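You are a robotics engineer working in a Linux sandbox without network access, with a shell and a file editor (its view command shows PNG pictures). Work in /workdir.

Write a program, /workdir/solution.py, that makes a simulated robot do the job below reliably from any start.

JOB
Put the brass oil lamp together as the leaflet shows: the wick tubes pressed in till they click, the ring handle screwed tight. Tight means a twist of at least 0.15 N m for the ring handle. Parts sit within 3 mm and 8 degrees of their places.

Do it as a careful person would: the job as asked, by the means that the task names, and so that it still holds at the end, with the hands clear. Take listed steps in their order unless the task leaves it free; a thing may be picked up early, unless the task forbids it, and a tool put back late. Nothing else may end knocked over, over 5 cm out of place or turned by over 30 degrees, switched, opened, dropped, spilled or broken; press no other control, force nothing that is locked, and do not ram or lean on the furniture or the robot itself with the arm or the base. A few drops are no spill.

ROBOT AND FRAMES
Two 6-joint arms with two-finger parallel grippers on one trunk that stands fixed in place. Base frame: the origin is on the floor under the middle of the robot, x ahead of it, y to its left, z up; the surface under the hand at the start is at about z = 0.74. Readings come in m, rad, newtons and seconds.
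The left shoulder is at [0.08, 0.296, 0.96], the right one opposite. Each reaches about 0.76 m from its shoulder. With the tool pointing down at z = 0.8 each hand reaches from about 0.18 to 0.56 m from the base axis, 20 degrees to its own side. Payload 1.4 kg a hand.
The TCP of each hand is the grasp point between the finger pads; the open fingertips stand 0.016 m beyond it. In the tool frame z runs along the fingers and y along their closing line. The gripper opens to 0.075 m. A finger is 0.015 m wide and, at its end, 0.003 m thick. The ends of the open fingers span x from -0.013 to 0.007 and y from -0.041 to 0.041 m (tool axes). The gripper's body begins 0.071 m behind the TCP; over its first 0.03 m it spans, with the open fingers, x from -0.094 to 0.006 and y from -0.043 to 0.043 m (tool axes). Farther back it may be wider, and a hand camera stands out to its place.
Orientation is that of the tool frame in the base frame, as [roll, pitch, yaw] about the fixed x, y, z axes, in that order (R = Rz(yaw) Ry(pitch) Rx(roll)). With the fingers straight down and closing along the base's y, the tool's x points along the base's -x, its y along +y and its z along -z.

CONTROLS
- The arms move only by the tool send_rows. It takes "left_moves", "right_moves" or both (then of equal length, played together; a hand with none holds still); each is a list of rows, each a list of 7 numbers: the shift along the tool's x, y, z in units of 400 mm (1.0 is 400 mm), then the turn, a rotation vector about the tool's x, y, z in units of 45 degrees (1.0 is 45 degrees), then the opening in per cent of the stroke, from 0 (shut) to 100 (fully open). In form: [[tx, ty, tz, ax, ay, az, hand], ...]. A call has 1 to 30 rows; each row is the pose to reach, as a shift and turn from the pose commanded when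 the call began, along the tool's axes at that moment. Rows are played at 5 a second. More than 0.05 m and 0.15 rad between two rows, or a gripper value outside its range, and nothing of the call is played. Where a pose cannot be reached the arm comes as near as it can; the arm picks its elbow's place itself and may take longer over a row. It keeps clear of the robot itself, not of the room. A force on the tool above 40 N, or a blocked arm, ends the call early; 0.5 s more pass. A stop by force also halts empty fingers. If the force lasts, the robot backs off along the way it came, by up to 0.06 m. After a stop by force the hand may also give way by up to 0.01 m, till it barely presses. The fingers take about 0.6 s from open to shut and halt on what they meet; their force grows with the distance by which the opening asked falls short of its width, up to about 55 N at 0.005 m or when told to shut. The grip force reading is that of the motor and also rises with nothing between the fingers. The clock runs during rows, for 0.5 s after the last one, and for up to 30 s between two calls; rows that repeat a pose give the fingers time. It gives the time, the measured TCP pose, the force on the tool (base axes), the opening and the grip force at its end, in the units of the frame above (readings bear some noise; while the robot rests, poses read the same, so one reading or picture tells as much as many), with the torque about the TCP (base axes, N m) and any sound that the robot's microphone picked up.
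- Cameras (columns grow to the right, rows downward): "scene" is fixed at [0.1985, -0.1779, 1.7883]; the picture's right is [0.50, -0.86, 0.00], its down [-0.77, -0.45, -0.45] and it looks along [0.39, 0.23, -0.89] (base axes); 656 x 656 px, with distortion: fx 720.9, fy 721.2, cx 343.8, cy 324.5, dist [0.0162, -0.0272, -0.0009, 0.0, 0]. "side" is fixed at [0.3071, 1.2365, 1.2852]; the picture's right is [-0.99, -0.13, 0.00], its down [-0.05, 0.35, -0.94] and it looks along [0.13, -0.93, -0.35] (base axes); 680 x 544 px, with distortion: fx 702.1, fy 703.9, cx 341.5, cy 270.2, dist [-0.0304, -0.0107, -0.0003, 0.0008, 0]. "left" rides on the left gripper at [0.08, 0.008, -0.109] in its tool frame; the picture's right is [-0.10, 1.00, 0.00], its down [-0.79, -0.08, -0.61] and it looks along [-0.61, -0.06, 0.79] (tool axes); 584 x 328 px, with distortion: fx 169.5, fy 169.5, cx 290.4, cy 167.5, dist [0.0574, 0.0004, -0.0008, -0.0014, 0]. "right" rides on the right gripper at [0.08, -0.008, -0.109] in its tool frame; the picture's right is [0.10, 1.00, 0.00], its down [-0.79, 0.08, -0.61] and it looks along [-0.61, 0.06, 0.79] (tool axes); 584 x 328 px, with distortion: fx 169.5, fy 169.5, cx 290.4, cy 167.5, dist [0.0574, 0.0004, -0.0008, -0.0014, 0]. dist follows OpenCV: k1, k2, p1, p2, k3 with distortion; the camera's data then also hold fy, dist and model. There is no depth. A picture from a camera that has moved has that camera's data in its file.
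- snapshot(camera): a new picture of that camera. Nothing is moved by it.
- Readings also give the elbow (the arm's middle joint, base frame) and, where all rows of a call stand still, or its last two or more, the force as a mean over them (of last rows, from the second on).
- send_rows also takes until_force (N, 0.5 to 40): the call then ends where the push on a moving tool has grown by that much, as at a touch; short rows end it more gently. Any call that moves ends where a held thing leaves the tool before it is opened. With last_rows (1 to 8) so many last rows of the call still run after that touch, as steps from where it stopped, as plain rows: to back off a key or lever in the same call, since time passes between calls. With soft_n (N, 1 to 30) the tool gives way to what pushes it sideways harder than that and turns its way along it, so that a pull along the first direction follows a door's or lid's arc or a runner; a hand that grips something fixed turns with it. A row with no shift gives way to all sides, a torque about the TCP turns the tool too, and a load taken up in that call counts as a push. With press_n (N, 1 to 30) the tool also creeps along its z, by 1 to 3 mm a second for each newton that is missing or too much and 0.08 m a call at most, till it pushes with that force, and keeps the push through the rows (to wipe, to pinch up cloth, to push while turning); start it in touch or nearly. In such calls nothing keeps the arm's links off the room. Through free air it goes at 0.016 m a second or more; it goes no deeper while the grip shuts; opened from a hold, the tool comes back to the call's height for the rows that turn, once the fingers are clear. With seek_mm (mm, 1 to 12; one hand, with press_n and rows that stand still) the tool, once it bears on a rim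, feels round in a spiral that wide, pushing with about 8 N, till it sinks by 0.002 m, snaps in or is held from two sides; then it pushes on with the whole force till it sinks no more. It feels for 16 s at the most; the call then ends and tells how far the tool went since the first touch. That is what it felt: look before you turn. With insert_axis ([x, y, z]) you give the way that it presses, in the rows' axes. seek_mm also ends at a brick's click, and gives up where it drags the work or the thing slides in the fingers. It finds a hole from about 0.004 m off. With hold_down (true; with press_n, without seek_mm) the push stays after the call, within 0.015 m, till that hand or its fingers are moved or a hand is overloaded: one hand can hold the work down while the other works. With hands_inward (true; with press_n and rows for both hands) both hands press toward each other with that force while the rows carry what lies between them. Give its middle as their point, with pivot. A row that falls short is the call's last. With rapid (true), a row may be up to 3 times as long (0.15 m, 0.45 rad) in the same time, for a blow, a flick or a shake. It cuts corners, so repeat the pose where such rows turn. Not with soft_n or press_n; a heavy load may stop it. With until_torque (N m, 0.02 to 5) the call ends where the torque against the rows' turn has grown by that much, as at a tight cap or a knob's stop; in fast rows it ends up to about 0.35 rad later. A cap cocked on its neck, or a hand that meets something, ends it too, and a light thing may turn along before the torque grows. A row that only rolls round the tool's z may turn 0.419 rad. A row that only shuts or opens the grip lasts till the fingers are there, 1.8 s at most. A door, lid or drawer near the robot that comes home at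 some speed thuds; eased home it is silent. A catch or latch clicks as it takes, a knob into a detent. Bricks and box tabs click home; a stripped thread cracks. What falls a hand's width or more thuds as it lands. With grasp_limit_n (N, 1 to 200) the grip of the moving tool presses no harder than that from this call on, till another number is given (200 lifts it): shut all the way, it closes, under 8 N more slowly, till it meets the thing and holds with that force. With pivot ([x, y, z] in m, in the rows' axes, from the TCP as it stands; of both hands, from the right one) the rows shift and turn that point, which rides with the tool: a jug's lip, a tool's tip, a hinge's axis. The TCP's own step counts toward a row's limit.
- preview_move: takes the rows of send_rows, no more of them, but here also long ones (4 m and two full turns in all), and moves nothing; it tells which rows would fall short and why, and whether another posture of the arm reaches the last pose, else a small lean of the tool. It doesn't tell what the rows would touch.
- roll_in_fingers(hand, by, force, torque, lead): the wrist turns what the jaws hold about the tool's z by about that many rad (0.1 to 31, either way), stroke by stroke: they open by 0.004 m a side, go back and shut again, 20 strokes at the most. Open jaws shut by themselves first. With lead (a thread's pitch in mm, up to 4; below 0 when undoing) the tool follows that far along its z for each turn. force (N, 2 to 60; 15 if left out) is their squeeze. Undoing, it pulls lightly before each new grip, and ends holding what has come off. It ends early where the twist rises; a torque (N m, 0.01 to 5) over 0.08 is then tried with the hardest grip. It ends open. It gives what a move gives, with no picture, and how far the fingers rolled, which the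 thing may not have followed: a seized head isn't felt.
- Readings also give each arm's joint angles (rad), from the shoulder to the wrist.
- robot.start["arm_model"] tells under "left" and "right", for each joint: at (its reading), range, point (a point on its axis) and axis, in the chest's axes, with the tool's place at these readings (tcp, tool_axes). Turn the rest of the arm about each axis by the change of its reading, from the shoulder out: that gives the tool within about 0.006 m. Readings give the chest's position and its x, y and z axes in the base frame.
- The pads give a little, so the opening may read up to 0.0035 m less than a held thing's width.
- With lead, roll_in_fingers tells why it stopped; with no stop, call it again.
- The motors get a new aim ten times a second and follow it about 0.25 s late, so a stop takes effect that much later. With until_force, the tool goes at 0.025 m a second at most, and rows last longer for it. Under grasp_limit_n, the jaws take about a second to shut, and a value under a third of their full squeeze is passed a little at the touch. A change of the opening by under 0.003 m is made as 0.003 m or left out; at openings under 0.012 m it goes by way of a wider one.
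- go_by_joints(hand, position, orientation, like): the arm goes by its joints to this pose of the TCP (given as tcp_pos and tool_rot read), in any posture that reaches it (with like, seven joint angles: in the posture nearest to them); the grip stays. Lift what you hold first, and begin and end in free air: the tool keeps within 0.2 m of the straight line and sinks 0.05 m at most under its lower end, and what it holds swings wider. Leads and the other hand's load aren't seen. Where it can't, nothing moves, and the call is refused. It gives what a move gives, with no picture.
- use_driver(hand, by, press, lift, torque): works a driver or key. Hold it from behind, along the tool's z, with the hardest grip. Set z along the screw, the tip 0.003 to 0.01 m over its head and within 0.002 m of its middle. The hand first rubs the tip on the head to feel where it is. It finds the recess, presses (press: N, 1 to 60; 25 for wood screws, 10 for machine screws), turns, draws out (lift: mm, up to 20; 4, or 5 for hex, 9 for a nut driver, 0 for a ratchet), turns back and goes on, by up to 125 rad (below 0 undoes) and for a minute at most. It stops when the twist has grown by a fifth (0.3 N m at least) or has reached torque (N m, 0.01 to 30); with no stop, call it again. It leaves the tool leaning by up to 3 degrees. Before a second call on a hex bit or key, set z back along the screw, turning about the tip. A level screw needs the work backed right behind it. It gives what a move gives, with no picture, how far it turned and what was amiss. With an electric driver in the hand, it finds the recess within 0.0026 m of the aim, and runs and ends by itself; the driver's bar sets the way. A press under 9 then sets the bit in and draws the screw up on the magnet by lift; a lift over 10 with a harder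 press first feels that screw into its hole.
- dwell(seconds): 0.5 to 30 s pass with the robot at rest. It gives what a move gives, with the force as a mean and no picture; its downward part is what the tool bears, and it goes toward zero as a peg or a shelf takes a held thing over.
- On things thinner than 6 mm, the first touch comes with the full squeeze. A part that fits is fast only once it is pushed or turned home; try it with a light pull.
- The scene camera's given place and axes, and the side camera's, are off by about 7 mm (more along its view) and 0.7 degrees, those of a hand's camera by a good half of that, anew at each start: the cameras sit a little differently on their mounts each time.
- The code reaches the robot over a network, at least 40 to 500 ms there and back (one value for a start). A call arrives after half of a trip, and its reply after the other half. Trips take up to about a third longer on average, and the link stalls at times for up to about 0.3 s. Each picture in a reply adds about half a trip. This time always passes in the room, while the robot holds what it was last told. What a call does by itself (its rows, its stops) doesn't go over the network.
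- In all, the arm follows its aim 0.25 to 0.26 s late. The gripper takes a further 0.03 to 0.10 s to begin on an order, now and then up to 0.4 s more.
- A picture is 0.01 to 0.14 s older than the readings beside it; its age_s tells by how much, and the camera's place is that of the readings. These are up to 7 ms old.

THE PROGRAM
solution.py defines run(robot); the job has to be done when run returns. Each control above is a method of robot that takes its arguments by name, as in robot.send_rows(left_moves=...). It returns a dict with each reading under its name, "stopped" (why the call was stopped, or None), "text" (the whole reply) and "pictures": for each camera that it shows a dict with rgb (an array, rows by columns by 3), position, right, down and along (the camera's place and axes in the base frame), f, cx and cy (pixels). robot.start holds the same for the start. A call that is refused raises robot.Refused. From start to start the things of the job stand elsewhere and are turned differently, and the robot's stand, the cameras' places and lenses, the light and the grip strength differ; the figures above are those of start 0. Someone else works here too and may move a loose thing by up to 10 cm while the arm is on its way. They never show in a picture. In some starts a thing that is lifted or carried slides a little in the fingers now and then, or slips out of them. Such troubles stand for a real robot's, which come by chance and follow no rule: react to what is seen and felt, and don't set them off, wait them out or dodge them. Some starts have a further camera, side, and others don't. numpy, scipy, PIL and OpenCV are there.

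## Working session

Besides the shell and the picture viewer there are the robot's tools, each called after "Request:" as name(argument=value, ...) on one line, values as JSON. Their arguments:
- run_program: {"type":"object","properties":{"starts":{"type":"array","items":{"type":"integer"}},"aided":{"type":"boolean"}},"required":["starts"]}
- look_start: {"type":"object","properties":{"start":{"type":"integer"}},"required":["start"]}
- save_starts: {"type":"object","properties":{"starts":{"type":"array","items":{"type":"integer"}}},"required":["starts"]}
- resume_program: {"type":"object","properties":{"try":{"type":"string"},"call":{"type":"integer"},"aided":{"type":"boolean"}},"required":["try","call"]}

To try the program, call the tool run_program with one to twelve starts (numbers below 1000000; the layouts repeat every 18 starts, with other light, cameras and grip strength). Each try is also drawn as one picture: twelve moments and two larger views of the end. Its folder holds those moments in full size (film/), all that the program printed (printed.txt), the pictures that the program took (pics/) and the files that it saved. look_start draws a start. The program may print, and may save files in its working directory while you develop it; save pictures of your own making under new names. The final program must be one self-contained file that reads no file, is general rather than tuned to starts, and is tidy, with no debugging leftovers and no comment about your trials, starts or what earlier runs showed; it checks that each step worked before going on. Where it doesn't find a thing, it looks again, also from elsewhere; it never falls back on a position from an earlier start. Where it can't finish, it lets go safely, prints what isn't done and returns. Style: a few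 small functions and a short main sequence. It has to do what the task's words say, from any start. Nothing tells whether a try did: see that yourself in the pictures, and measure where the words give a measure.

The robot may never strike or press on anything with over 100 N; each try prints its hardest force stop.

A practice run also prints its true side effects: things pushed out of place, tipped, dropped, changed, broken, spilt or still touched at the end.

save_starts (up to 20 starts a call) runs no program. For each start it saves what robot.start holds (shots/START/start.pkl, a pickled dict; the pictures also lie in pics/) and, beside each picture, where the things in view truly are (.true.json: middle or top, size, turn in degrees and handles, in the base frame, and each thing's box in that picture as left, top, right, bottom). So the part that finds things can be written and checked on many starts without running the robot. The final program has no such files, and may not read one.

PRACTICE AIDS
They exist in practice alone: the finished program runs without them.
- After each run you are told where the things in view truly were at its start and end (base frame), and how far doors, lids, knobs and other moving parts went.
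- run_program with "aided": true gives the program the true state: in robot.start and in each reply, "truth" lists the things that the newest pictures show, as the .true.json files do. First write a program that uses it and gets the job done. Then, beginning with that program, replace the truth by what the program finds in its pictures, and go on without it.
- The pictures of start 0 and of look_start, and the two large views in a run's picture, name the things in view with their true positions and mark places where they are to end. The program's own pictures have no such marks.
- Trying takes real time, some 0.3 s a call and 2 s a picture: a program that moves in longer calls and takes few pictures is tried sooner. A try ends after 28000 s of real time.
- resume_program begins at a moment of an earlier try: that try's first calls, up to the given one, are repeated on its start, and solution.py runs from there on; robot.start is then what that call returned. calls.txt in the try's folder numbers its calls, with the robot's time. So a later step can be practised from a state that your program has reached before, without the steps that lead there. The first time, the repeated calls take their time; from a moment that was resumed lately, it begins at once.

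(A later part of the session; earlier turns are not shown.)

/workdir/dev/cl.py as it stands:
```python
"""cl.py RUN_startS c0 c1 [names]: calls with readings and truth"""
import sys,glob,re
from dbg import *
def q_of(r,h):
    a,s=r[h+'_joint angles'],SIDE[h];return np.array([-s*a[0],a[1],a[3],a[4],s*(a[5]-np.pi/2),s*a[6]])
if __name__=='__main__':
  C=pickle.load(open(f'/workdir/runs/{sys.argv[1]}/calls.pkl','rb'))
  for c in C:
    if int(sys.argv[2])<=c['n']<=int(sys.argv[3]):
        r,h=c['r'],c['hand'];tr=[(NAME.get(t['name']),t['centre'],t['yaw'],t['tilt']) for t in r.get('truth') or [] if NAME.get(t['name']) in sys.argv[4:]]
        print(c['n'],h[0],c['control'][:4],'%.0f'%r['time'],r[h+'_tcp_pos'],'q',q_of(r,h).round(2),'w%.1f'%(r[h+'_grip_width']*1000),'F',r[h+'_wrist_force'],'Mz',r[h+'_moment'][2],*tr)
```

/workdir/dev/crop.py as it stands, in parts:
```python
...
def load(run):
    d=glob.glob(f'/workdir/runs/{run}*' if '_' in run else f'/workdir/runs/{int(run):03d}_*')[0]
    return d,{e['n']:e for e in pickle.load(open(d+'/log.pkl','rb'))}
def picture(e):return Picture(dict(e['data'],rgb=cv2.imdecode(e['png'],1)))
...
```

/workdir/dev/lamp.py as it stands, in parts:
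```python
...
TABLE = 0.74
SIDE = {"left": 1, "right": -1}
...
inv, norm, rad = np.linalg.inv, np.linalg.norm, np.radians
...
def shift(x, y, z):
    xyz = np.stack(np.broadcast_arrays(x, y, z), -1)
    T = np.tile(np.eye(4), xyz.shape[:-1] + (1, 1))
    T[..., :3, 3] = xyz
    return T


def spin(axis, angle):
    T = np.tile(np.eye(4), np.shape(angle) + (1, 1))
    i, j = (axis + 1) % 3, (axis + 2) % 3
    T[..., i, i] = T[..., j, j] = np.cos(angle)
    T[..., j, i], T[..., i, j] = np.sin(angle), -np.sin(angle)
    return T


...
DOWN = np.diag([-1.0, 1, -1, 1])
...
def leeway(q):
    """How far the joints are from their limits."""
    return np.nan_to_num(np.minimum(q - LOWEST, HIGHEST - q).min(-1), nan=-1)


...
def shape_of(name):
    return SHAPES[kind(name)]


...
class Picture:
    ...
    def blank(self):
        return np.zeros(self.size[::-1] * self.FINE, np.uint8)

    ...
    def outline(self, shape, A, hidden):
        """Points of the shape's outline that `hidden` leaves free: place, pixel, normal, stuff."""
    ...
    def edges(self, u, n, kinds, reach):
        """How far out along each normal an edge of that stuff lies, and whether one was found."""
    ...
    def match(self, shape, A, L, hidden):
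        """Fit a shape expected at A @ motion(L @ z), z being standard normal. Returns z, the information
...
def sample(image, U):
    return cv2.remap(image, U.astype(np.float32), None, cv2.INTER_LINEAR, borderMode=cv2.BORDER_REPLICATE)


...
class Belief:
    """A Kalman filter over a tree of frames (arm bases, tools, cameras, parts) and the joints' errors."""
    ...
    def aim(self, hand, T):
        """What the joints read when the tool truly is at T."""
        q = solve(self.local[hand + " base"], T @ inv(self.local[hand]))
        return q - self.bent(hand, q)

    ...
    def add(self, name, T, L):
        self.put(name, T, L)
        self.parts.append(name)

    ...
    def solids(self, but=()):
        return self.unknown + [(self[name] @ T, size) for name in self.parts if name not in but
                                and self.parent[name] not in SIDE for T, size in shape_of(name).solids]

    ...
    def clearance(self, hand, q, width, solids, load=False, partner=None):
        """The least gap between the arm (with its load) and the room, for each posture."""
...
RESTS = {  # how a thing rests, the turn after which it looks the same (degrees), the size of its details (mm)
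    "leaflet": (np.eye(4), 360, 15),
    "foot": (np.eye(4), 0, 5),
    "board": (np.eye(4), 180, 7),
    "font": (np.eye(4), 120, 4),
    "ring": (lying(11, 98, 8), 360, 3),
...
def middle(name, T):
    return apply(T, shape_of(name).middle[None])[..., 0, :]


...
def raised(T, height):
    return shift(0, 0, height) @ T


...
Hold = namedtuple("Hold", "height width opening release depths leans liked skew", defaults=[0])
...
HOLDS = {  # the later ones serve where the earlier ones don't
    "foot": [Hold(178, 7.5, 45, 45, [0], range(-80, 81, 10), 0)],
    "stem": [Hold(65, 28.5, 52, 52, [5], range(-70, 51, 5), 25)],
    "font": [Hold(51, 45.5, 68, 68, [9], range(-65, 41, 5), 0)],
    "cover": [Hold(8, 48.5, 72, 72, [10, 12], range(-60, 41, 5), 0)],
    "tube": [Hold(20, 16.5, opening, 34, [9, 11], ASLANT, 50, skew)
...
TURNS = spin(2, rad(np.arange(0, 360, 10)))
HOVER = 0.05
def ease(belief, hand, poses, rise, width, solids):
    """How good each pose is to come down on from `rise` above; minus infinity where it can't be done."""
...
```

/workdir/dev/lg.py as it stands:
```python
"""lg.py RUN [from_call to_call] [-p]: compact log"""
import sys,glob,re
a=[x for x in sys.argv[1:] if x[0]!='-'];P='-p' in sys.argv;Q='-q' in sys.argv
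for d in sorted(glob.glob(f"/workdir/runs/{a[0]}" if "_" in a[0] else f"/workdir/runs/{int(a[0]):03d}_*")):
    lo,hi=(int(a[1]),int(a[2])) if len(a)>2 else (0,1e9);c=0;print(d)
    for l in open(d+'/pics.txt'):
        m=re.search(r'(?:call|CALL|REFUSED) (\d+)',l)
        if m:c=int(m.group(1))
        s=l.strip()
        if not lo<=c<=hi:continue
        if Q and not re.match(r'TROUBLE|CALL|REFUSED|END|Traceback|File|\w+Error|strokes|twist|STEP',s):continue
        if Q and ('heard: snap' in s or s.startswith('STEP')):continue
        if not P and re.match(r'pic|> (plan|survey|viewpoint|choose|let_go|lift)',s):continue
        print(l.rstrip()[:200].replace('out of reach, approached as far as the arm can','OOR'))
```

```bash
cd /workdir/dev && cat > ../tmp/r1.py <<'EOF'
import sys;sys.path.insert(0,'/workdir/dev')
from dbg import *
B,st,n=pickle.load(open('/workdir/runs/032_start0/state_230.pkl','rb'))
for nme in B.parts:print(nme,middle(nme,B[nme]).round(3),B.parent[nme])
for h in SIDE:print(h,B.local[h+' base'][:3,3],B.errors[h+' offset'],B.errors[h+' sag'])
name='tube 3';part=B[name];print(part)
for rank,hold in enumerate(HOLDS['tube']):
    spot=shift(0,0,hold.height/1000);centre=shift(*(part@spot)[:3,3])
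    sources=centre@spin(2,rad([*{hold.skew,-hold.skew}]))@inv(centre)@part
    for hand in SIDE:
        res=[]
        for lean,depth in product(hold.leans,hold.depths):
            tool=spot@spin(1,rad(lean))@DOWN@shift(.002,0,-depth/1000)
            poses=(sources.reshape(-1,1,4,4)@TURNS@tool).reshape(-1,4,4)
            q=B.aim(hand,raised(poses[:,None],np.array([0,.05/3,.05])));room=leeway(q).min(1)
            for k in np.flatnonzero(room>-.2):
                res.append((room[k],B.clearance(hand,q[k],hold.opening/1000,B.solids(),partner=[]).min(),B.clearance(hand,q[k],hold.opening/1000,[],partner=[]).min(),lean,depth,k%36,q[k][0].round(2)))
        res.sort(key=lambda r:-min(r[0]/20,r[1]))
        for r in res[:3]:print(rank,hand,np.round(r[:3],4),*r[3:])
EOF
OMP_NUM_THREADS=1 python ../tmp/r1.py
```

```text
leaflet [0.9   0.051 0.873] None
board [ 0.643 -0.256  0.749] None
ring [ 0.609 -0.351  0.756] None
cover [0.556 0.093 0.753] None
foot [ 0.318 -0.049  0.838] None
stem [ 0.317 -0.049  0.811] foot
font [ 0.318 -0.05   0.874] foot
tube 1 [ 0.261 -0.03   0.901] font
tube 2 [ 0.33  -0.109  0.902] font
tube 3 [ 0.659 -0.029  0.749] None
left [0.0743 0.3036 0.9575] [ 0.0032  0.0068 -0.0007  0.0695  0.0128  0.0304] [ 0.      0.0017 -0.0007  0.007   0.0144  0.0001]
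right [ 0.051  -0.2958  0.9654] [ 0.0014  0.0001 -0.0092 -0.0381 -0.0183  0.033 ] [ 0.      0.0019 -0.0002  0.0042  0.0232 -0.    ]
[[-0.7919  0.0001  0.6107  0.6471]
 [ 0.6107  0.0001  0.7919 -0.0442]
 [-0.      1.     -0.0002  0.7489]
 [ 0.      0.      0.      1.    ]]
0 left [ 0.3931 -0.0074 -0.0074] 90 11 5 [-0.57  1.27  0.92  0.18 -0.08 -1.67]
0 left [ 0.2921 -0.0074 -0.0074] -90 11 23 [-0.42  1.37  0.71  0.3  -0.17  1.36]
0 left [ 0.4353 -0.0076 -0.0076] 100 11 5 [-0.62  1.31  0.86  0.18  0.13 -1.62]
0 right [-0.0174 -0.0027 -0.0027] -130 11 26 [0.39 1.44 0.49 0.56 0.23 0.48]
0 right [ 0.3731 -0.0031 -0.0031] -135 11 26 [0.37 1.31 0.79 0.3  0.28 0.47]
0 right [ 0.3545 -0.0045 -0.0045] -135 9 26 [0.37 1.33 0.77 0.31 0.28 0.47]
1 left [ 0.3931 -0.0051 -0.0051] 90 11 5 [-0.57  1.27  0.92  0.18 -0.08 -1.67]
1 left [ 0.2921 -0.0052 -0.0052] -90 11 23 [-0.42  1.37  0.71  0.3  -0.17  1.36]
1 left [ 0.4353 -0.0053 -0.0053] 100 11 5 [-0.62  1.31  0.86  0.18  0.13 -1.62]
1 right [-0.0174 -0.0021 -0.0021] -130 11 26 [0.39 1.44 0.49 0.56 0.23 0.48]
1 right [ 0.3731 -0.0025 -0.0025] -135 11 26 [0.37 1.31 0.79 0.3  0.28 0.47]
1 right [ 0.3545 -0.0038 -0.0038] -135 9 26 [0.37 1.33 0.77 0.31 0.28 0.47]
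2 left [ 0.1488 -0.0076 -0.0076] 120 11 6 [-0.66  1.37  0.79  0.25  0.31 -1.91]
2 left [ 0.0799 -0.0076 -0.0076] 100 11 6 [-0.57  1.38  0.63  0.51 -0.08 -1.98]
2 left [ 0.1212 -0.0077 -0.0077] 110 11 6 [-0.62  1.35  0.76  0.35  0.11 -1.94]
2 right [ 0.3489 -0.0001 -0.0001] -135 11 27 [0.39 1.32 0.77 0.3  0.14 0.09]
2 right [ 0.3285 -0.0015 -0.0015] -135 9 27 [0.39 1.33 0.75 0.31 0.14 0.09]
2 right [ 0.0399 -0.0034 -0.0034] -130 11 26 [ 0.44  1.43  0.52  0.51 -0.04  0.17]
3 left [ 0.2006 -0.0083 -0.0083] -130 11 25 [-0.55  1.37  0.65  0.32  0.23  0.76]
3 left [-0.0012 -0.0086 -0.0086] 45 11 7 [-0.43  1.47  0.47  0.44 -0.57 -1.07]
3 left [ 0.4081 -0.0086 -0.0086] -135 11 25 [-0.57  1.3   0.83  0.15  0.31  0.76]
3 right [ 0.3294 -0.0001 -0.0001] -135 11 27 [ 0.44  1.33  0.76  0.32 -0.15 -0.2 ]
3 right [ 0.3085 -0.0015 -0.0015] -135 9 27 [ 0.44  1.34  0.73  0.33 -0.15 -0.2 ]
3 right [ 0.0723 -0.0042 -0.0042] -130 11 28 [ 0.39  1.42  0.54  0.5   0.04 -0.28]
```

```bash
cd /workdir/dev && cat > ../tmp/r2.py <<'EOF'
import sys;sys.path.insert(0,'/workdir/dev')
from dbg import *
B=Belief(pickle.load(open('/workdir/shots/0/start.pkl','rb')));B.unknown=[]
def feas(name,part,hold,hand='right'):
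    spot=shift(0,0,hold.height/1000);centre=shift(*(part@spot)[:3,3])
    sources=centre@spin(2,rad([*{hold.skew,-hold.skew}]))@inv(centre)@part
    tools=np.array([spot@spin(1,rad(lean))@DOWN@shift(.002,0,-depth/1000) for lean,depth in product(hold.leans,hold.depths)])
    poses=(sources.reshape(-1,1,1,4,4)@TURNS[:,None]@tools).reshape(-1,4,4)
    B.parts=[];B.add(name,part,np.eye(6)*1e-3)
    return ease(B,hand,poses,HOVER,hold.opening/1000,B.solids()).max()
FAR=[s*(90+t) for s in(1,-1) for t in(-48,-45,-40,40,45,48)]
H=HOLDS['tube'][:2]+[Hold(20,16.5,o,34,[13],FAR,50,s) for o,s in((36,10),(42,20),(46,30),(50,40),(56,55),(58,70),(58,85))]
name=sys.argv[1]
if name!='tube':H=HOLDS[name]
for r in(.52,.56,.58,.6,.62,.64,.66,.67,.68,.69,.7,.72,.74,.76):
    row=[]
    for rel in range(0,181,15) if name in('tube','ring','font') else [0]:
        part=shift(.06+r,-.3,TABLE)@spin(2,rad(rel+90))@RESTS[name][0]
        row.append(next((str(k) for k,h in enumerate(H) if feas(name,part,h)>-np.inf),'.'))
    print(r,' '.join(row))
EOF
for n in tube ring; do OMP_NUM_THREADS=1 python ../tmp/r2.py $n > ../tmp/r2_$n.txt & done; wait; for n in stem font cover foot; do OMP_NUM_THREADS=1 python ../tmp/r2.py $n > ../tmp/r2_$n.txt; done; cd ../tmp; paste r2_tube.txt r2_ring.txt r2_font.txt r2_stem.txt r2_cover.txt r2_foot.txt
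```

```text
0.52 0 0 0 0 0 0 0 0 0 0 0 0 0	0.52 0 0 0 0 0 0 0 0 0 0 0 0 0	0.52 0 0 0 0 0 0 0 0 0 0 0 0 0	0.52 0	0.52 0	0.52 0
0.56 0 0 0 0 0 0 0 0 0 0 0 0 0	0.56 0 0 0 0 0 0 0 0 0 0 0 0 0	0.56 0 0 0 0 0 0 0 0 0 0 0 0 0	0.56 0	0.56 0	0.56 0
0.58 0 0 0 0 0 1 4 1 0 0 0 0 0	0.58 0 0 0 0 0 0 . 0 0 0 0 0 0	0.58 0 0 0 0 0 0 0 0 0 0 0 0 0	0.58 0	0.58 0	0.58 0
0.6 0 0 0 0 1 3 4 3 1 0 0 0 0	0.6 0 0 0 0 0 . . . 0 0 0 0 0	0.6 0 0 0 0 0 0 0 0 0 0 0 0 0	0.6 0	0.6 0	0.6 0
0.62 0 0 0 0 1 4 5 4 1 0 0 0 0	0.62 0 0 0 . 0 . . . . 0 0 0 0	0.62 0 0 0 0 0 0 0 0 0 0 0 0 0	0.62 0	0.62 0	0.62 0
0.64 0 0 0 2 3 4 6 4 3 2 0 0 0	0.64 0 0 . . . . . . . 0 0 0 0	0.64 0 0 0 0 0 0 0 0 0 0 0 0 0	0.64 0	0.64 0	0.64 0
0.66 0 0 2 3 4 5 6 5 4 2 0 0 0	0.66 . . . . . . . . . . 0 0 0	0.66 0 0 0 0 0 0 0 0 0 0 0 0 0	0.66 0	0.66 0	0.66 0
0.67 0 0 2 3 5 6 7 6 4 3 2 0 0	0.67 . . . . . . . . . . . 0 0	0.67 0 0 0 0 0 0 0 0 0 0 0 0 0	0.67 0	0.67 .	0.67 0
0.68 2 2 3 4 5 6 7 6 5 4 2 2 0	0.68 . . . . . . . . . . . 0 0	0.68 0 0 0 0 0 0 0 0 0 0 0 0 0	0.68 0	0.68 .	0.68 0
0.69 . . . . . 7 8 7 6 5 3 2 2	0.69 . . . . . . . . . . . . 0	0.69 0 0 0 0 0 0 0 0 0 0 0 0 0	0.69 0	0.69 .	0.69 0
0.7 . . . . . . . . . . . . .	0.7 . . . . . . . . . . . . .	0.7 0 0 0 0 0 0 0 0 0 0 0 0 0	0.7 0	0.7 .	0.7 0
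0.72 . . . . . . . . . . . . .	0.72 . . . . . . . . . . . . .	0.72 0 0 0 0 0 0 0 0 0 0 0 0 0	0.72 0	0.72 .	0.72 0
0.74 . . . . . . . . . . . . .	0.74 . . . . . . . . . . . . .	0.74 . . . . . . . . . . . . .	0.74 .	0.74 .	0.74 0
0.76 . . . . . . . . . . . . .	0.76 . . . . . . . . . . . . .	0.76 . . . . . . . . . . . . .	0.76 .	0.76 .	0.76 .
```

```bash
cd /workdir/dev && python lg.py 032_start8 160 180 -p | cut -c1-170; python cl.py 032_start8 172 177 tube | cut -c1-260; python lg.py 032_start8 232 241 -p| cut -c1-170; python cl.py 032_start8 236 240 ring | cut -c1-220;  python lg.py 032_start9 178 186 -p| cut -c1-170; python cl.py 032_start9 182 186 | cut -c1-220
```

```text
/workdir/runs/032_start8
  CALL 160 send_rows left None heard: snap
STEP plug tube 2 call 163 t 230 cpu 29
> fit tube 2 call 163 t 230
 > take tube 2 call 163 t 230
  > plan tube 2 call 163 t 230
   = right (20, 16.5, 34, 34) 0 take [ 0.447 -0.074  0.76 ] z [-0.14  0.1  -0.98] put (array([0.332, 0.006, 0.902]), array([ 0.11,  0.98, -0.17])) cpu 0.5
   pic 50 right right:193/0.91/2.1 board:96/0.88/1.4 ring:169/0.39/4.0
  > survey right call 166 t 238
   = t2:1/0.00/0.0 |
  TROUBLE the tube 2 is not where it was seen call 166
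> clear_hands call 166 t 238
> overview call 168 t 243
  pic 51 scene board:180/0.87/0.7 foot:101/0.98/0.5 font:60/0.70/0.5 ring:116/0.78/0.6 cover:59/0.97/0.2 t3:27/0.78/0.5
 > survey scene call 169 t 243
  = t2:1/0.82/0.0 t2:33/0.79/0.1 | leaflet(794,14,873) foot(273,13,838) board(495,-319,749) font(273,13,874) ring(450,-381,761) cover(371,109,752) stem(273,14,811) tube 1
  pic 52 left left:91/0.98/1.5 foot:30/0.90/0.8 cover:82/1.00/0.4
  pic 53 right right:193/0.95/1.8 board:121/0.98/0.7 ring:82/0.48/0.8 t2:32/0.69/0.7
> fit tube 2 call 171 t 243
 > take tube 2 call 171 t 243
  > plan tube 2 call 171 t 243
   = right (20, 16.5, 34, 34) 0 take [ 0.468 -0.143  0.758] z [ 0.12  0.48 -0.87] put (array([ 0.251, -0.048,  0.909]), array([-0.47,  0.72, -0.5 ])) cpu 0.5
   pic 54 right right:193/0.97/1.5 foot:183/0.93/1.3 font:191/0.91/0.9 stem:87/0.75/1.0 cover:50/0.92/0.6
  > survey right call 173 t 250
   = t2:1/1.06/0.0 t2:45/0.82/0.2 | tube 2(469,-132,749)
  > plan tube 2 call 173 t 250
   = right (20, 16.5, 34, 34) 0 take [ 0.468 -0.14   0.758] z [ 0.1   0.49 -0.87] put (array([ 0.251, -0.048,  0.909]), array([-0.47,  0.72, -0.5 ])) cpu 0.5
   pic 55 right right:181/0.94/1.3 foot:172/0.92/0.8 font:183/0.86/0.7 stem:84/0.68/0.5 t2:42/0.76/0.2 cover:33/0.94/0.5
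   CALL 176 send_rows right stopped in row 7 (right hand): the force on the tool passed its limit at 40 N (the readings are from after the stop); the commanded pose is no
  TROUBLE the hand met something call 177
> clear_hands call 177 t 255
> overview call 179 t 261
  pic 56 scene board:180/0.87/0.9 foot:100/0.97/0.4 font:61/0.75/0.4 ring:116/0.79/0.6 cover:59/0.95/0.2 t2:33/0.73/0.7 t3:28/0.75/0.4
 > survey scene call 180 t 261
  =  | leaflet(794,14,873) foot(273,13,838) board(495,-319,749) font(273,13,874) ring(450,-381,761) cover(370,109,752) stem(272,13,811) tube 1(239,63,901) tube 2(470,-134
  pic 57 left left:91/0.99/1.3 foot:31/0.84/0.6 cover:82/0.96/0.5
  pic 58 right right:193/0.95/1.5 board:122/0.97/0.6 ring:82/0.65/0.7 t2:32/0.75/0.9
172 r send 250 [0.4587, -0.139, 0.8073] q [0.29 0.6  1.76 0.49 0.46 0.98] w33.9 F [2.1, -0.2, 0.3] Mz -0.02 ('tube', [0.231, -0.129, 0.749], -59.0, 90) ('tube', [0.459, -0.13, 0.749], -9.0, 90) ('tube', [0.231, 0.065, 0.899], 59.0, 0)
174 r send 252 [0.4552, -0.1392, 0.8041] q [0.29 0.62 1.74 0.53 0.47 1.04] w33.9 F [-3.4, -0.9, -0.6] Mz -0.05 ('tube', [0.231, -0.129, 0.749], -59.0, 90) ('tube', [0.459, -0.13, 0.749], -9.0, 90) ('tube', [0.231, 0.065, 0.899], 59.0, 0)
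176 r send 254 [0.4578, -0.1361, 0.7565] q [0.29 0.74 1.76 0.4  0.48 1.04] w33.9 F [-0.2, -0.3, 1.3] Mz -0.02 ('tube', [0.231, -0.129, 0.749], -59.0, 90) ('tube', [0.459, -0.13, 0.749], -9.0, 90) ('tube', [0.231, 0.065, 0.899], 59.0, 0)
177 r go_b 255 [0.4579, -0.1364, 0.7565] q [0.29 0.74 1.76 0.4  0.48 1.04] w33.9 F [-1.2, -0.5, 0.1] Mz -0.02 ('tube', [0.231, -0.129, 0.749], -59.0, 90) ('tube', [0.459, -0.13, 0.749], -9.0, 90) ('tube', [0.231, 0.065, 0.899], 59.0, 0)
/workdir/runs/032_start8
STEP plug tube 3 call 233 t 341 cpu 43
> fit tube 3 call 233 t 341
 > take tube 3 call 233 t 341
  > plan tube 3 call 233 t 341
   = right (20, 16.5, 34, 34) 0 take [ 0.244 -0.14   0.757] z [-0.26  0.43 -0.87] put (array([0.337, 0.01 , 0.909]), array([-0.35,  0.79, -0.5 ])) cpu 0.4
   pic 76 right right:194/0.47/0.7 foot:140/0.94/1.8 font:98/0.99/0.5 stem:60/0.97/0.4 cover:82/0.96/0.7
  > survey right call 236 t 349
   = t3:1/1.04/0.0 t3:43/0.81/0.1 | tube 3(240,-132,749)
  > plan tube 3 call 236 t 349
   = right (20, 16.5, 34, 34) 0 take [ 0.244 -0.139  0.758] z [-0.26  0.43 -0.87] put (array([0.337, 0.01 , 0.909]), array([-0.35,  0.79, -0.5 ])) cpu 0.5
   pic 77 right right:194/0.47/0.7 foot:139/0.96/0.5 font:100/1.00/0.2 stem:61/0.98/0.5 t3:45/0.89/0.4 cover:82/0.95/0.5
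   CALL 239 send_rows right stopped in row 7 (right hand): the force on the tool passed its limit at 40 N (the readings are from after the stop); the commanded pose is no
  TROUBLE the hand met something call 240
> clear_hands call 240 t 355
237 r send 352 [0.2305, -0.1353, 0.8013] q [0.55 0.16 2.45 0.55 0.56 1.57] w33.9 F [1.3, -0.1, -1.6] Mz 0.05 ('ring', [0.438, -0.375, 0.762], -95.0, 109)
239 r send 354 [0.2309, -0.1334, 0.7578] q [0.56 0.32 2.5  0.34 0.55 1.57] w33.9 F [0.5, -0.6, 0.9] Mz -0.01 ('ring', [0.438, -0.375, 0.762], -95.0, 109)
240 r go_b 355 [0.2311, -0.1335, 0.7578] q [0.56 0.32 2.5  0.34 0.55 1.57] w33.9 F [0.5, -0.8, 1.4] Mz 0.02 ('ring', [0.438, -0.375, 0.762], -95.0, 109)
/workdir/runs/032_start9
STEP plug tube 2 call 179 t 268 cpu 35
> fit tube 2 call 179 t 268
 > take tube 2 call 179 t 268
  > plan tube 2 call 179 t 268
   = right (20, 16.5, 34, 34) 0 take [ 0.295 -0.284  0.759] z [ 0.18  0.29 -0.94] put (array([ 0.287, -0.057,  0.908]), array([-0.36,  0.87, -0.34])) cpu 0.6
   pic 60 right right:156/0.96/0.8 board:188/0.91/2.9 foot:21/0.90/1.4 cover:21/1.00/0.4 ring:80/0.62/1.2 t3:18/0.67/0.2
  > survey right call 182 t 275
   = t2:1/0.84/0.0 t2:44/0.48/0.2 | tube 2(300,-277,749)
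  > plan tube 2 call 182 t 275
   = right (20, 16.5, 34, 34) 0 take [ 0.297 -0.284  0.757] z [ 0.23  0.45 -0.87] put (array([ 0.287, -0.056,  0.909]), array([-0.33,  0.8 , -0.5 ])) cpu 0.5
   pic 61 right right:152/0.97/0.9 board:256/0.97/1.7 foot:25/0.92/1.1 t2:47/0.64/0.5 cover:37/0.97/0.7 ring:81/0.73/1.4
   CALL 185 send_rows right stopped in row 7 (right hand): the force on the tool passed its limit at 40 N (the readings are from after the stop); the commanded pose is no
  TROUBLE the hand met something call 186
> clear_hands call 186 t 281
183 r send 278 [0.3006, -0.2817, 0.8056] q [-0.09  0.02  2.58  0.31  0.46  1.14] w33.5 F [1.5, 0.5, -0.7] Mz 0.0
185 r send 280 [0.2993, -0.2815, 0.758] q [-0.09  0.22  2.66  0.03  0.47  1.14] w33.5 F [0.3, 0.5, 1.4] Mz 0.03
186 r go_b 281 [0.2993, -0.2815, 0.758] q [-0.09  0.22  2.66  0.03  0.47  1.14] w33.5 F [-0.7, -0.1, 0.7] Mz 0.01
```

```bash
cd /workdir/dev && python - <<'EOF'
import glob,re,numpy as np
from collections import defaultdict
D=defaultdict(list)
for f in glob.glob('/workdir/runs/03[12]_*/pics.txt'):
    ctx=None;k=0
    for l in open(f):
        s=l.strip()
        m=re.match(r'> (take|watch|press|screw|set_down|lift) ?(\w*)',s)
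        if m:ctx=m.group(1)+(' tube' if m.group(2)=='tube' and m.group(1)=='take' else '');k=0
        if s.startswith('miss'):
            v=np.array(re.match(r'miss \[(.*?)\]',s).group(1).split(),float);D[ctx,min(k,3)].append(v);k+=1
for k in sorted(D):
    v=np.array(D[k]);print(k,len(v),'mean',v.mean(0).round(1),'sd',v.std(0).round(1),'zmin/max',v[:,2].min(),v[:,2].max())
EOF
python lg.py 032_start7 -p | grep -B8 "has moved" | cut -c1-170; python lg.py 032_start4 55 70 -p | cut -c1-170
```

```text
('press', 0) 26 mean [-0.6 -0.2 -1.1] sd [0.8 0.9 0.7] zmin/max -2.3 1.3
('press', 1) 26 mean [ 0.1  0.  -0.1] sd [0.6 0.7 0.9] zmin/max -2.1 2.0
('press', 2) 11 mean [ 0.5  0.  -0.1] sd [1.2 1.  1. ] zmin/max -1.7 1.5
('press', 3) 15 mean [ 0.2 -0.1 -0.4] sd [0.8 0.8 1.2] zmin/max -2.2 2.7
('set_down', 0) 20 mean [-0.8  0.2 -1.8] sd [1.6 1.9 1.8] zmin/max -5.6 2.6
('take', 0) 52 mean [-0.7 -0.1 -0.2] sd [1.3 0.9 1.1] zmin/max -2.5 3.0
('take', 1) 6 mean [ 0.1 -0.1  0.4] sd [0.7 0.7 1. ] zmin/max -0.8 1.9
('take tube', 0) 31 mean [-0.9 -0.2  1.1] sd [1.4 1.7 1.3] zmin/max -1.7 3.8
('take tube', 1) 5 mean [-0.3 -0.4  0.4] sd [0.3 1.6 1.1] zmin/max -0.6 2.0
('take tube', 2) 1 mean [-0.5  0.2  0.1] sd [0. 0. 0.] zmin/max 0.1 0.1
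('watch', 0) 62 mean [ 0.2 -0.6  1.5] sd [2.2 2.5 3.5] zmin/max -2.8 8.5
('watch', 1) 62 mean [-0.  -0.1  0.3] sd [0.8 0.7 1. ] zmin/max -2.2 2.6
('watch', 2) 55 mean [0.1 0.  0.2] sd [0.8 0.8 1.2] zmin/max -2.9 3.5
('watch', 3) 154 mean [-0.1 -0.1 -0.1] sd [0.9 0.8 1.2] zmin/max -5.1 3.2
   pic 38 right right:165/0.92/2.2 board:359/0.98/1.7 ring:25/0.52/2.7 t2:24/0.83/0.4 t3:30/0.60/0.5
  > survey right call 116 t 185
   = t1:1/0.84/0.0 t1:48/0.44/1.0 | tube 1(520,-290,749)
  > plan tube 1 call 116 t 185
   = right (20, 16.5, 34, 34) 0 take [ 0.521 -0.295  0.759] z [-0.04  0.17 -0.98] put (array([0.355, 0.114, 0.905]), array([ 0.94, -0.3 , -0.18])) cpu 0.3
   pic 39 right right:164/0.93/2.2 board:356/0.99/1.7 t1:46/0.41/0.6 t2:17/0.76/0.6 t3:32/0.62/0.6
   pic 40 right right:164/0.94/2.0 board:356/0.99/0.8 t1:47/0.40/0.6 t2:17/0.94/0.2 t3:31/0.58/0.5
   pic 41 right right:164/0.94/1.8 board:356/1.00/0.7 t1:46/0.39/0.4 t2:16/0.94/0.1 t3:31/0.65/0.5
  TROUBLE the tube 1 has moved call 120
/workdir/runs/032_start4
  > lift right stem call 57 t 87
    pic 13 right board:205/0.98/1.7 stem:75/0.99/1.7 font:117/0.87/2.7 ring:161/0.60/1.3 t1:39/0.77/0.6 cover:96/0.95/0.5
 > watch right call 61 t 102
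  > viewpoint left call 61 t 102
   = [-0.2466  0.9041  1.496   1.3933 -0.9096  1.9156]
  pic 14 right foot:53/0.02/0.4 stem:25/0.92/0.2 font:108/0.92/2.4 t2:21/0.52/0.6 t1:21/0.62/1.1
  pic 15 left left:71/0.65/1.9 foot:276/0.03/0.5 stem:157/0.69/3.1 t3:44/0.50/2.6 t2:25/0.56/1.0
  pic 16 right foot:51/0.04/0.5 stem:22/0.95/0.3 font:132/0.89/0.3 t2:21/0.52/0.5 t1:21/0.52/0.7
  pic 17 left left:69/0.62/1.6 foot:279/0.00/0.1 stem:164/0.76/2.1 t3:43/0.44/0.6 t2:25/0.56/0.7
  pic 18 right foot:53/0.02/0.0 stem:21/0.95/0.1 font:129/0.88/0.4 t2:21/0.62/0.4 t1:20/0.55/0.2
  pic 19 left left:69/0.62/1.3 foot:277/0.01/0.1 stem:163/0.79/1.2 t3:45/0.33/0.6 t2:25/0.64/0.3
 TROUBLE the stem or the foot is not where it should be call 68
> clear_hands call 68 t 107
 > set_aside right stem call 69 t 118
  > choose_aside right stem call 69 t 118
   = [ 0.3993 -0.1686  0.8099]
  > set_down right stem call 69 t 118
    pic 20 right board:200/0.98/3.3 stem:70/0.99/1.1 ring:148/0.66/0.5 cover:74/0.91/0.6 t1:44/0.75/0.8
   miss [2.3 1.5 2.6] [0. 0. 0. 0. 0. 0.]
```

```bash
cd /workdir/dev && python lg.py 032_start9 0 25 -p | cut -c1-170 | tail -22; python lg.py 032_start9 262 293 -p | cut -c1-150|tail -32;  python lg.py 032_start9 398 406 -p | cut -c1-170; python lg.py 032_start1 322 330 -p | cut -c1-200;  python lg.py 032_start4 208 217 -p | cut -c1-200
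```

```text
  > plan tube 3 call 5 t 6
   = right (20, 16.5, 34, 34) 0 take [0.302 0.036 0.76 ] z [ 0.  0. -1.] put (array([0.302, 0.036, 0.76 ]), array([ 0.,  0., -1.])) cpu 0.6
   pic 4 right right:186/0.96/1.0 font:209/0.76/2.8 cover:38/1.00/1.2 t1:89/0.64/0.7
  > survey right call 7 t 17
   = t3:1/0.88/0.0 t3:49/0.47/0.2 | tube 3(299,37,749)
  > plan tube 3 call 7 t 17
   = right (20, 16.5, 34, 34) 0 take [0.302 0.035 0.76 ] z [ 0. -0. -1.] put (array([0.302, 0.036, 0.76 ]), array([ 0.,  0., -1.])) cpu 0.7
   pic 5 right right:186/0.95/0.8 font:178/0.87/3.9 cover:62/1.00/1.7 t3:50/0.52/0.9 t1:83/0.58/0.6
   miss [-1.1  1.  -0.8] [0. 0. 0. 0. 0. 0.]
   pic 6 right right:186/0.73/0.6 font:89/0.99/0.9 t3:54/0.63/2.1 t1:80/0.62/0.6
  > lift right tube 3 call 12 t 23
    pic 7 right font:190/0.83/2.2 t3:28/0.54/1.1 cover:51/1.00/1.5 t1:85/0.62/0.8
 > set_aside right tube 3 call 14 t 25
  > choose_aside right tube 3 call 14 t 25
   = [ 0.4516 -0.1217  0.759 ]
  > set_down right tube 3 call 14 t 25
    pic 8 right board:220/0.89/2.2 foot:287/0.93/1.7 stem:118/0.77/1.2 t3:28/0.68/0.8 cover:89/0.66/1.8 t2:66/0.64/2.1 t1:29/0.52/0.8
   miss [-0.4  1.5 -0.7] [0. 0. 0. 0. 0. 0.]
   > let_go right tube 3 call 18 t 31
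    pic 9 right right:181/0.98/0.5 board:216/0.93/1.4 foot:267/0.95/1.4 stem:125/0.74/1.5 cover:79/0.67/0.7 t3:47/0.45/1.2 t2:66/0.68/1.0 t1:28/0.46/0.3
   TROUBLE the tube 3 did not stay where it was put call 24
> clear_hands call 24 t 36
/workdir/runs/032_start9
 TROUBLE the tube 3 does not go on call 292
> clear_hands call 292 t 445
 > set_aside right tube 3 call 293 t 449
  > choose_aside right tube 3 call 293 t 449
   = [ 0.4533 -0.1227  0.7609]
  > set_down right tube 3 call 293 t 449
    pic 109 right board:254/0.98/2.6 foot:164/0.94/1.5 ring:155/0.74/0.7 t3:24/0.88/0.3
   miss [-1.3  0.2 -0.5] [0. 0. 0. 0. 0. 0.]
/workdir/runs/032_start9
  > watch right call 399 t 618
   > viewpoint left call 399 t 618
    = [-0.5056  0.4801  1.5752  0.8476 -0.3672  0.3201]
   pic 148 right font:160/0.82/2.3 cover:105/0.70/0.9 ring:71/0.54/1.3 t2:93/1.00/1.4 t1:72/1.00/1.2
   pic 149 left left:100/0.97/0.4 board:55/1.00/0.5 foot:115/0.91/1.6 font:165/0.93/1.7 ring:109/0.92/1.5 cover:72/0.58/0.6 t1:15/0.93/0.7 t3:24/0.96/0.7 t2:42/0.98/1.4
  TROUBLE the right arm does not reach call 402
> clear_hands call 402 t 622
 > set_aside right ring call 403 t 627
  > choose_aside right ring call 403 t 627
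   = [ 0.3251 -0.198   0.7632]
  > set_down right ring call 403 t 627
    pic 150 right board:91/0.78/2.2 ring:73/0.79/0.9
   miss [-2.  -1.6 -0.8] [0. 0. 0. 0. 0. 0.]
/workdir/runs/032_start1
   > lift right ring call 322 t 501
     pic 114 right board:186/0.99/1.4 ring:257/0.81/0.8
  > watch right call 325 t 512
   > viewpoint left call 325 t 512
    = [-1.3167  0.6512  1.5673  0.7839  0.9633  0.0963]
    CALL 327 send_rows left None left hand OOR: row 4 (row 4: the arm would meet the other arm; short by 0.031 m and 0.105 rad)
    CALL 329 send_rows left None left hand OOR: row 3 (row 3: the arm would meet the other arm; short by 0.01 m and 0.035 rad)
   pic 115 right font:15/0.93/0.7 ring:242/0.93/0.3
   pic 116 left left:85/0.66/2.6 board:70/0.96/2.7 foot:140/0.72/2.2 font:129/0.89/1.3 ring:167/0.98/2.3 stem:21/1.00/0.8 cover:101/0.65/2.6 t1:26/0.81/1.0 t2:20/1.00/1.2
   miss [-1.   0.4 -0.8] [0. 0. 0. 0. 0. 0.]
   miss [-0.3  0.2  0.6] [-2.  2. -8. 11. -1.  8.]
   pic 117 right font:32/1.00/0.8 ring:239/0.94/0.5
   pic 118 left left:68/0.44/1.2 board:69/1.00/0.3 foot:141/0.74/0.7 font:120/0.93/0.8 ring:347/0.95/1.6 stem:21/1.00/0.8 cover:104/0.68/1.4 t2:20/1.00/1.0
   miss [ 0.4 -0.   0. ] [-2.  1. -5.  6. -1.  8.]
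   pic 119 right font:40/0.95/0.5 ring:240/0.95/0.4 t3:14/1.00/0.6 t2:15/0.93/1.2
   pic 120 left left:66/0.39/1.2 board:70/1.00/0.5 foot:141/0.72/0.7 font:120/0.91/1.0 ring:366/0.96/1.6 cover:103/0.65/1.1 stem:21/1.00/0.3 t2:19/1.00/0.7
   miss [ 1.1  0.5 -0. ] [-2.  1. -6.  9. -2.  7.]
   miss [-0.3 -0.3 -0.6] [-2.  0. -4. 10. -2.  9.]
   pic 121 right font:39/0.95/0.4 ring:239/0.95/0.4 t3:14/0.93/0.5 t2:15/0.87/0.7
   pic 122 left left:65/0.51/1.3 board:68/0.99/0.4 foot:142/0.72/1.3 font:118/0.94/1.4 ring:369/0.96/1.1 cover:103/0.71/0.9 stem:21/1.00/0.2 t2:19/1.00/0.4
   pic 123 left left:58/0.52/0.6 board:70/0.97/0.4 foot:124/0.73/0.7 font:115/0.94/0.8 ring:350/0.96/2.2 cover:100/0.65/3.2 stem:21/1.00/0.4 t2:19/1.00/0.8
   entered [-0.8514 -0.253   0.2572] 0.0030000000000000027
/workdir/runs/032_start4
STEP plug tube 2 call 208 t 394 cpu 43
> fit tube 2 call 208 t 394
 > take tube 2 call 208 t 394
  > plan tube 2 call 208 t 394
   = right (20, 16.5, 42, 34) 20 take [0.332 0.112 0.758] z [-0.17  0.05 -0.98] put None cpu 2.0
   pic 68 right right:166/0.86/0.7 board:23/0.70/3.0 foot:167/0.84/2.0 font:205/0.61/2.9 stem:29/0.90/1.1
  > survey right call 210 t 401
   = t2:1/1.14/0.0 t2:46/0.89/0.1 | tube 2(333,112,749)
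  > plan tube 2 call 210 t 401
   = right (20, 16.5, 34, 34) 0 take [0.331 0.113 0.76 ] z [ 0.28 -0.2  -0.94] put (array([ 0.248, -0.   ,  0.904]), array([-0.18,  0.92, -0.34])) cpu 1.6
   CALL 212 send_rows right None right hand OOR: row 7 (row 7: the arm would meet the robot's body; short by 0.034 m and 0.105 rad)
   CALL 214 send_rows right None right hand OOR: row 3 (row 3: the arm would meet the robot's body; short by 0.02 m and 0.035 rad)
   CALL 216 send_rows right None right hand OOR: row 7 (row 7: the arm would meet the robot's body; short by 0.022 m and 0.07 rad)
  TROUBLE the right arm does not get where it should call 217
> clear_hands call 217 t 420
```

```bash
cd /workdir/dev && python crop.py 032_start7 tube_1 28 39 && cp ../tmp/a.png ../tmp/b1.png && python crop.py 032_start9 tube_3 28 5 9 && cp ../tmp/a.png ../tmp/b2.png && python crop.py 032_start9 tube_2 28 61 && cp ../tmp/a.png ../tmp/b3.png && python -c "
import cv2,numpy as np
cv2.imwrite('/workdir/tmp/a.png',np.hstack([cv2.imread(f'/workdir/tmp/b{i}.png') for i in (1,2,3)]))"; python lg.py 032_start9 245 292 -p | cut -c1-130|tail -52;  python cl.py 032_start4 209 217
```

```text
/workdir/runs/032_start9
  > lift right tube 3 call 251 t 389
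    pic 88 right board:223/1.00/2.5 t3:25/0.96/1.1 cover:80/0.65/0.5
 > watch right call 255 t 400
  > viewpoint left call 255 t 400
   = [-1.1019  0.2924  1.8242  0.5931  1.0965  0.9498]
  pic 89 right foot:33/0.61/1.0 font:166/0.87/2.4 t3:23/0.91/0.3 t2:23/0.91/1.0 t1:19/0.63/0.6
  pic 90 left left:100/0.97/1.0 board:40/0.65/2.3 foot:61/0.69/1.8 font:170/0.74/2.9 t1:51/0.92/1.2 ring:86/0.66/1.1
   miss [-1.2 -0.  -1.3] [0. 0. 0. 0. 0. 0.]
   miss [ 0.   0.5 -0.5] [-1. -1. -5.  2. -1.  7.]
  pic 91 right foot:55/0.87/1.2 font:162/0.86/1.3 t2:25/1.00/0.8 t1:21/0.71/0.1
  pic 92 left left:100/0.97/1.0 board:17/1.00/0.5 foot:47/0.91/1.3 font:158/0.70/0.7 t1:54/0.93/0.6 ring:27/0.93/0.5
   miss [ 0.5 -0.   1. ] [-1. -4. -1. -3.  0.  1.]
  pic 93 right foot:56/0.84/1.1 font:162/0.86/0.6 t2:26/0.88/1.0 t1:21/0.90/0.4
  pic 94 left left:100/0.97/1.0 board:16/1.00/0.5 foot:49/0.96/0.8 font:154/0.69/0.4 t1:54/0.93/0.3 ring:21/0.81/0.5
   miss [0.2 0.4 0.9] [-1. -3. -0. -4. -1.  2.]
  pic 95 right foot:57/0.81/1.1 font:163/0.86/0.5 t2:27/0.89/0.9 t1:21/0.86/0.2
  pic 96 left left:100/0.97/0.9 board:17/1.00/0.7 foot:48/0.98/0.6 font:155/0.66/0.5 t1:54/0.93/0.3 ring:21/0.90/0.4
  pic 97 left left:100/0.97/0.9 foot:38/1.00/0.3 font:128/0.66/0.7 t1:55/0.91/0.8
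   entered [0.7895 2.0135 9.443 ] 0.01
  pic 98 right foot:33/0.64/0.6 font:165/0.73/1.6 t3:22/0.91/0.2 t2:23/0.83/0.6 t1:18/0.61/0.5
  pic 99 left left:100/0.97/0.8 board:31/0.94/0.6 foot:44/0.77/0.4 font:165/0.70/1.6 t1:51/0.96/1.1 ring:73/0.64/0.5
   miss [-1.3 -0.4 -0.6] [-2.  1. -4.  4.  1. 10.]
   miss [ 1.  -0.2  0.2] [-2.  2. -6.  5.  1.  5.]
   miss [0.5 0.3 0.4] [-1. -2.  2. -7.  3.  1.]
  pic 100 right foot:57/0.88/0.7 font:168/0.90/1.0 t2:28/0.89/0.8 t1:22/0.95/0.0
  pic 101 left left:100/0.97/0.8 board:18/1.00/0.6 foot:46/0.85/0.2 font:156/0.69/0.7 t1:53/0.94/0.4 ring:20/0.85/0.5
   miss [-0.3 -0.4  0.6] [-1. -3.  3. -7.  2.  0.]
  pic 102 right foot:56/0.82/0.6 font:161/0.87/0.7 t2:29/0.83/0.7 t1:21/0.90/0.1
  pic 103 left left:100/0.97/0.8 board:20/1.00/0.9 foot:50/0.94/0.3 font:158/0.67/0.3 t1:54/0.93/0.3 ring:23/0.91/0.4
  pic 104 left left:100/0.97/0.8 foot:42/0.86/0.4 font:129/0.59/1.0 t1:56/1.00/1.7
   entered [0.6786 2.1018 8.6467] 0.01
  pic 105 right foot:35/0.63/0.7 font:161/0.86/1.4 t3:20/1.00/0.2 t2:23/0.78/0.5 t1:17/0.88/0.5
  pic 106 left left:100/0.97/0.7 board:33/0.97/0.7 foot:42/0.76/0.1 font:170/0.68/1.3 t1:51/0.94/0.5 ring:74/0.61/0.3
   miss [-0.7 -0.2 -1.2] [-1.  1. -1. -2.  2.  4.]
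  pic 107 right foot:60/0.80/0.8 font:159/0.85/0.7 t2:28/0.82/0.5 t1:21/0.86/0.3
  pic 108 left left:100/0.97/0.7 board:17/1.00/0.8 foot:35/0.91/0.2 font:155/0.63/0.8 t1:52/0.92/0.2
   miss [-1.1 -0.2  1.6] [-1.  2. -6.  5.  2.  6.]
   miss [-0.2 -0.1 -1.8] [ -1.   7. -13.  12.   1.  10.]
 TROUBLE the tube 3 does not go on call 292
> clear_hands call 292 t 445
209 r send 401 [0.3182, 0.1388, 0.8187] q [ 0.9   1.1   0.83  1.15  0.17 -1.21] w42.3 F [1.1, 0.6, 0.6] Mz 0.04
211 r send 411 [0.2812, 0.161, 0.9866] q [ 1.32  0.85  0.72  1.33 -0.38  1.25] w34.2 F [-0.5, -5.0, -2.5] Mz 0.01
212 r send 413 [0.2476, 0.1102, 0.8455] q [ 1.33  0.99  0.99  1.3  -0.28  1.22] w34.2 F [0.0, 0.0, 0.2] Mz 0.01
213 r go_b 414 [0.2483, 0.1101, 0.846] q [ 1.33  0.99  0.99  1.3  -0.28  1.22] w34.2 F [-0.3, -1.3, -0.9] Mz 0.02
214 r send 416 [0.2498, 0.1114, 0.8445] q [ 1.33  0.99  0.99  1.29 -0.28  1.22] w34.2 F [-0.1, -1.3, 1.2] Mz 0.0
215 r go_b 417 [0.2501, 0.1118, 0.8455] q [ 1.33  0.99  0.99  1.29 -0.28  1.22] w34.2 F [0.1, 3.6, 0.2] Mz 0.04
216 r send 419 [0.2484, 0.1194, 0.8425] q [ 1.34  1.    0.97  1.28 -0.28  1.23] w34.2 F [-1.2, -3.6, -0.7] Mz 0.01
217 r go_b 420 [0.2481, 0.1203, 0.8431] q [ 1.34  1.    0.97  1.28 -0.28  1.23] w34.2 F [0.4, -1.2, -0.8] Mz 0.01
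```

View /workdir/tmp/a.png

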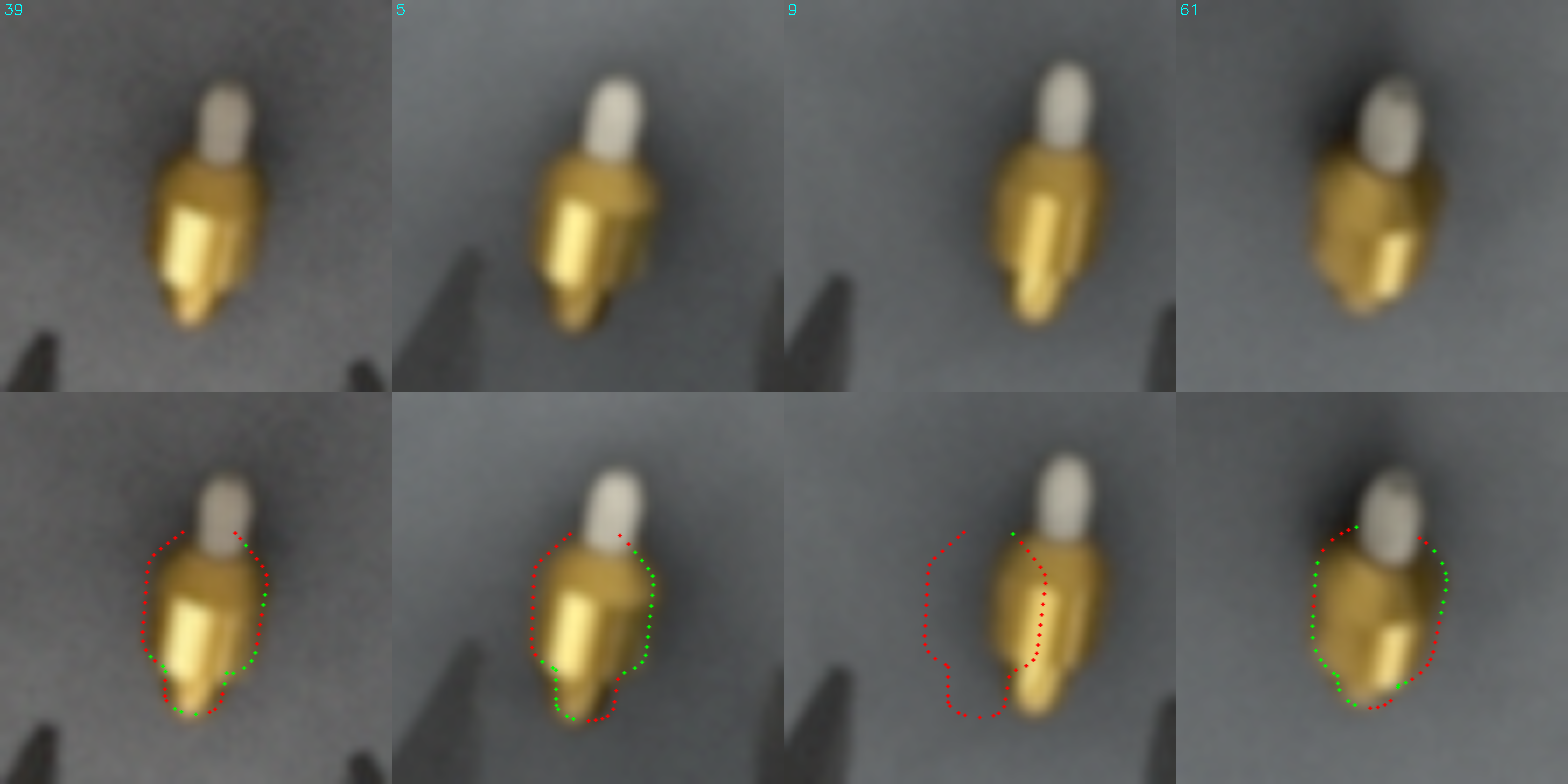

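```bash
cd /workdir/dev && python - <<'EOF'
from crop import *
np.set_printoptions(precision=2)
for run,name,n in(('032_start7','tube 1',39),('032_start9','tube 3',5)):
    d,L=load(run);e=L[n];p=picture(e);A=e['rel'][name]
    X,u,nn,k=p.outline(shape_of(name),A,p.blank());dd,ok=p.edges(u,nn,k,1.5);d3,ok3=p.edges(u,nn,k,3)
    print('dist',norm(A[:3,3]))
    s=np.arange(-4,4.1,1)
    for i in range(0,len(u),5):
        v=sample(p.layers,(u[i]+nn[i]*s[:,None])[None])[0]
        print('z%.0f'%(X[i,2]*1000),'%.1f'%dd[i],int(ok[i]),'%.1f'%d3[i],int(ok3[i]),'Y',v[:,0].round().astype(int),'L',v[:,1].round().astype(int),'B',(v[:,2]*9).round().astype(int))
EOF
```

```text
dist 0.19495244657811947
z1 -1.6 1 -1.6 1 Y [112 104  85  58  33  12   4   2   1] L [150 139 108  71  60  70  75  77  78] B [9 9 9 9 8 0 0 0 0]
z5 0.4 1 0.4 1 Y [113 110 102  88  70  49  32  16   6] L [163 131 121 123 106  86  79  76  73] B [9 9 9 9 9 9 6 1 0]
z18 -1.7 0 -2.1 1 Y [75 62 45 26 12  4  0 -1  0] L [84 66 54 49 55 59 60 65 68] B [9 9 9 7 2 0 0 0 0]
z15 -1.6 0 -1.9 1 Y [86 76 62 46 28 13  4  0  0] L [109  93  75  60  54  58  63  65  67] B [9 9 9 9 7 2 0 0 0]
z23 -1.3 1 -1.3 1 Y [70 62 49 34 20  8  2  1  0] L [82 74 60 45 36 36 38 40 42] B [9 9 9 9 7 1 0 0 0]
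z24 -1.8 0 -2.5 1 Y [64 50 36 20  8  2  1  1  1] L [67 55 42 36 39 44 48 50 50] B [9 9 9 7 1 0 0 0 0]
z0 -0.5 1 -0.5 1 Y [109 103  90  72  44  20   6   0   0] L [151 140 128 111  92  81  82  83  84] B [9 9 9 9 7 2 0 0 0]
z0 -1.8 0 -1.9 1 Y [108 100  77  51  26  10   2  -1  -1] L [153 140 104  70  65  70  73  76  77] B [9 9 9 9 6 0 0 0 0]
z10 0.2 1 0.2 1 Y [95 93 87 74 55 34 17  7  3] L [190 175 161 139 109  81  72  74  77] B [9 9 9 9 8 6 2 0 0]
z22 -1.6 0 -2.0 1 Y [69 59 47 31 16  6  2  0 -1] L [77 65 51 41 40 45 50 52 56] B [9 9 9 9 5 1 0 0 0]
dist 0.19027207361042645
z1 -0.2 1 -0.2 1 Y [80 86 82 70 49 27 12  4  1] L [101 106 102  85  65  52  50  53  54] B [9 9 9 9 9 8 2 0 0]
z3 -2.1 0 -2.8 0 Y [80 64 44 27 15  7  3  1  0] L [94 74 49 41 47 51 52 53 53] B [9 9 9 8 3 0 0 0 0]
z16 -1.8 0 -3.3 0 Y [102  85  64  42  23  10   3   1   1] L [145 100  72  61  57  56  57  60  62] B [9 9 9 8 5 1 0 0 0]
z13 -0.5 1 -0.5 1 Y [61 52 45 35 22 11  4  1  0] L [73 60 52 49 46 42 42 44 46] B [9 9 9 9 7 2 0 0 0]
z22 -0.1 1 -0.1 1 Y [90 80 68 53 38 22  9  2  0] L [103  91  78  66  55  45  41  41  44] B [9 9 9 9 9 6 1 0 0]
z23 -1.6 1 -1.6 1 Y [80 66 51 33 18  7  3  1  1] L [85 76 66 60 57 58 61 64 69] B [9 9 9 7 3 0 0 0 0]
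z0 -0.3 1 -0.3 1 Y [86 86 80 66 44 24 10  3  1] L [102 104 103  89  73  61  58  59  60] B [9 9 9 9 9 5 1 0 0]
z0 -1.9 0 -3.1 1 Y [64 51 36 23 11  4  1  1  1] L [78 60 42 39 46 54 57 57 58] B [9 9 9 7 2 0 0 0 0]
z10 -0.4 1 -0.4 1 Y [108 102  91  73  50  26  10   3   1] L [167 147 125 103  75  55  49  51  51] B [9 9 9 9 9 6 1 0 0]
z10 -0.2 1 -0.2 1 Y [59 49 40 30 19  9  3  1  1] L [66 54 52 54 52 47 46 47 50] B [9 9 9 8 4 1 0 0 0]
```

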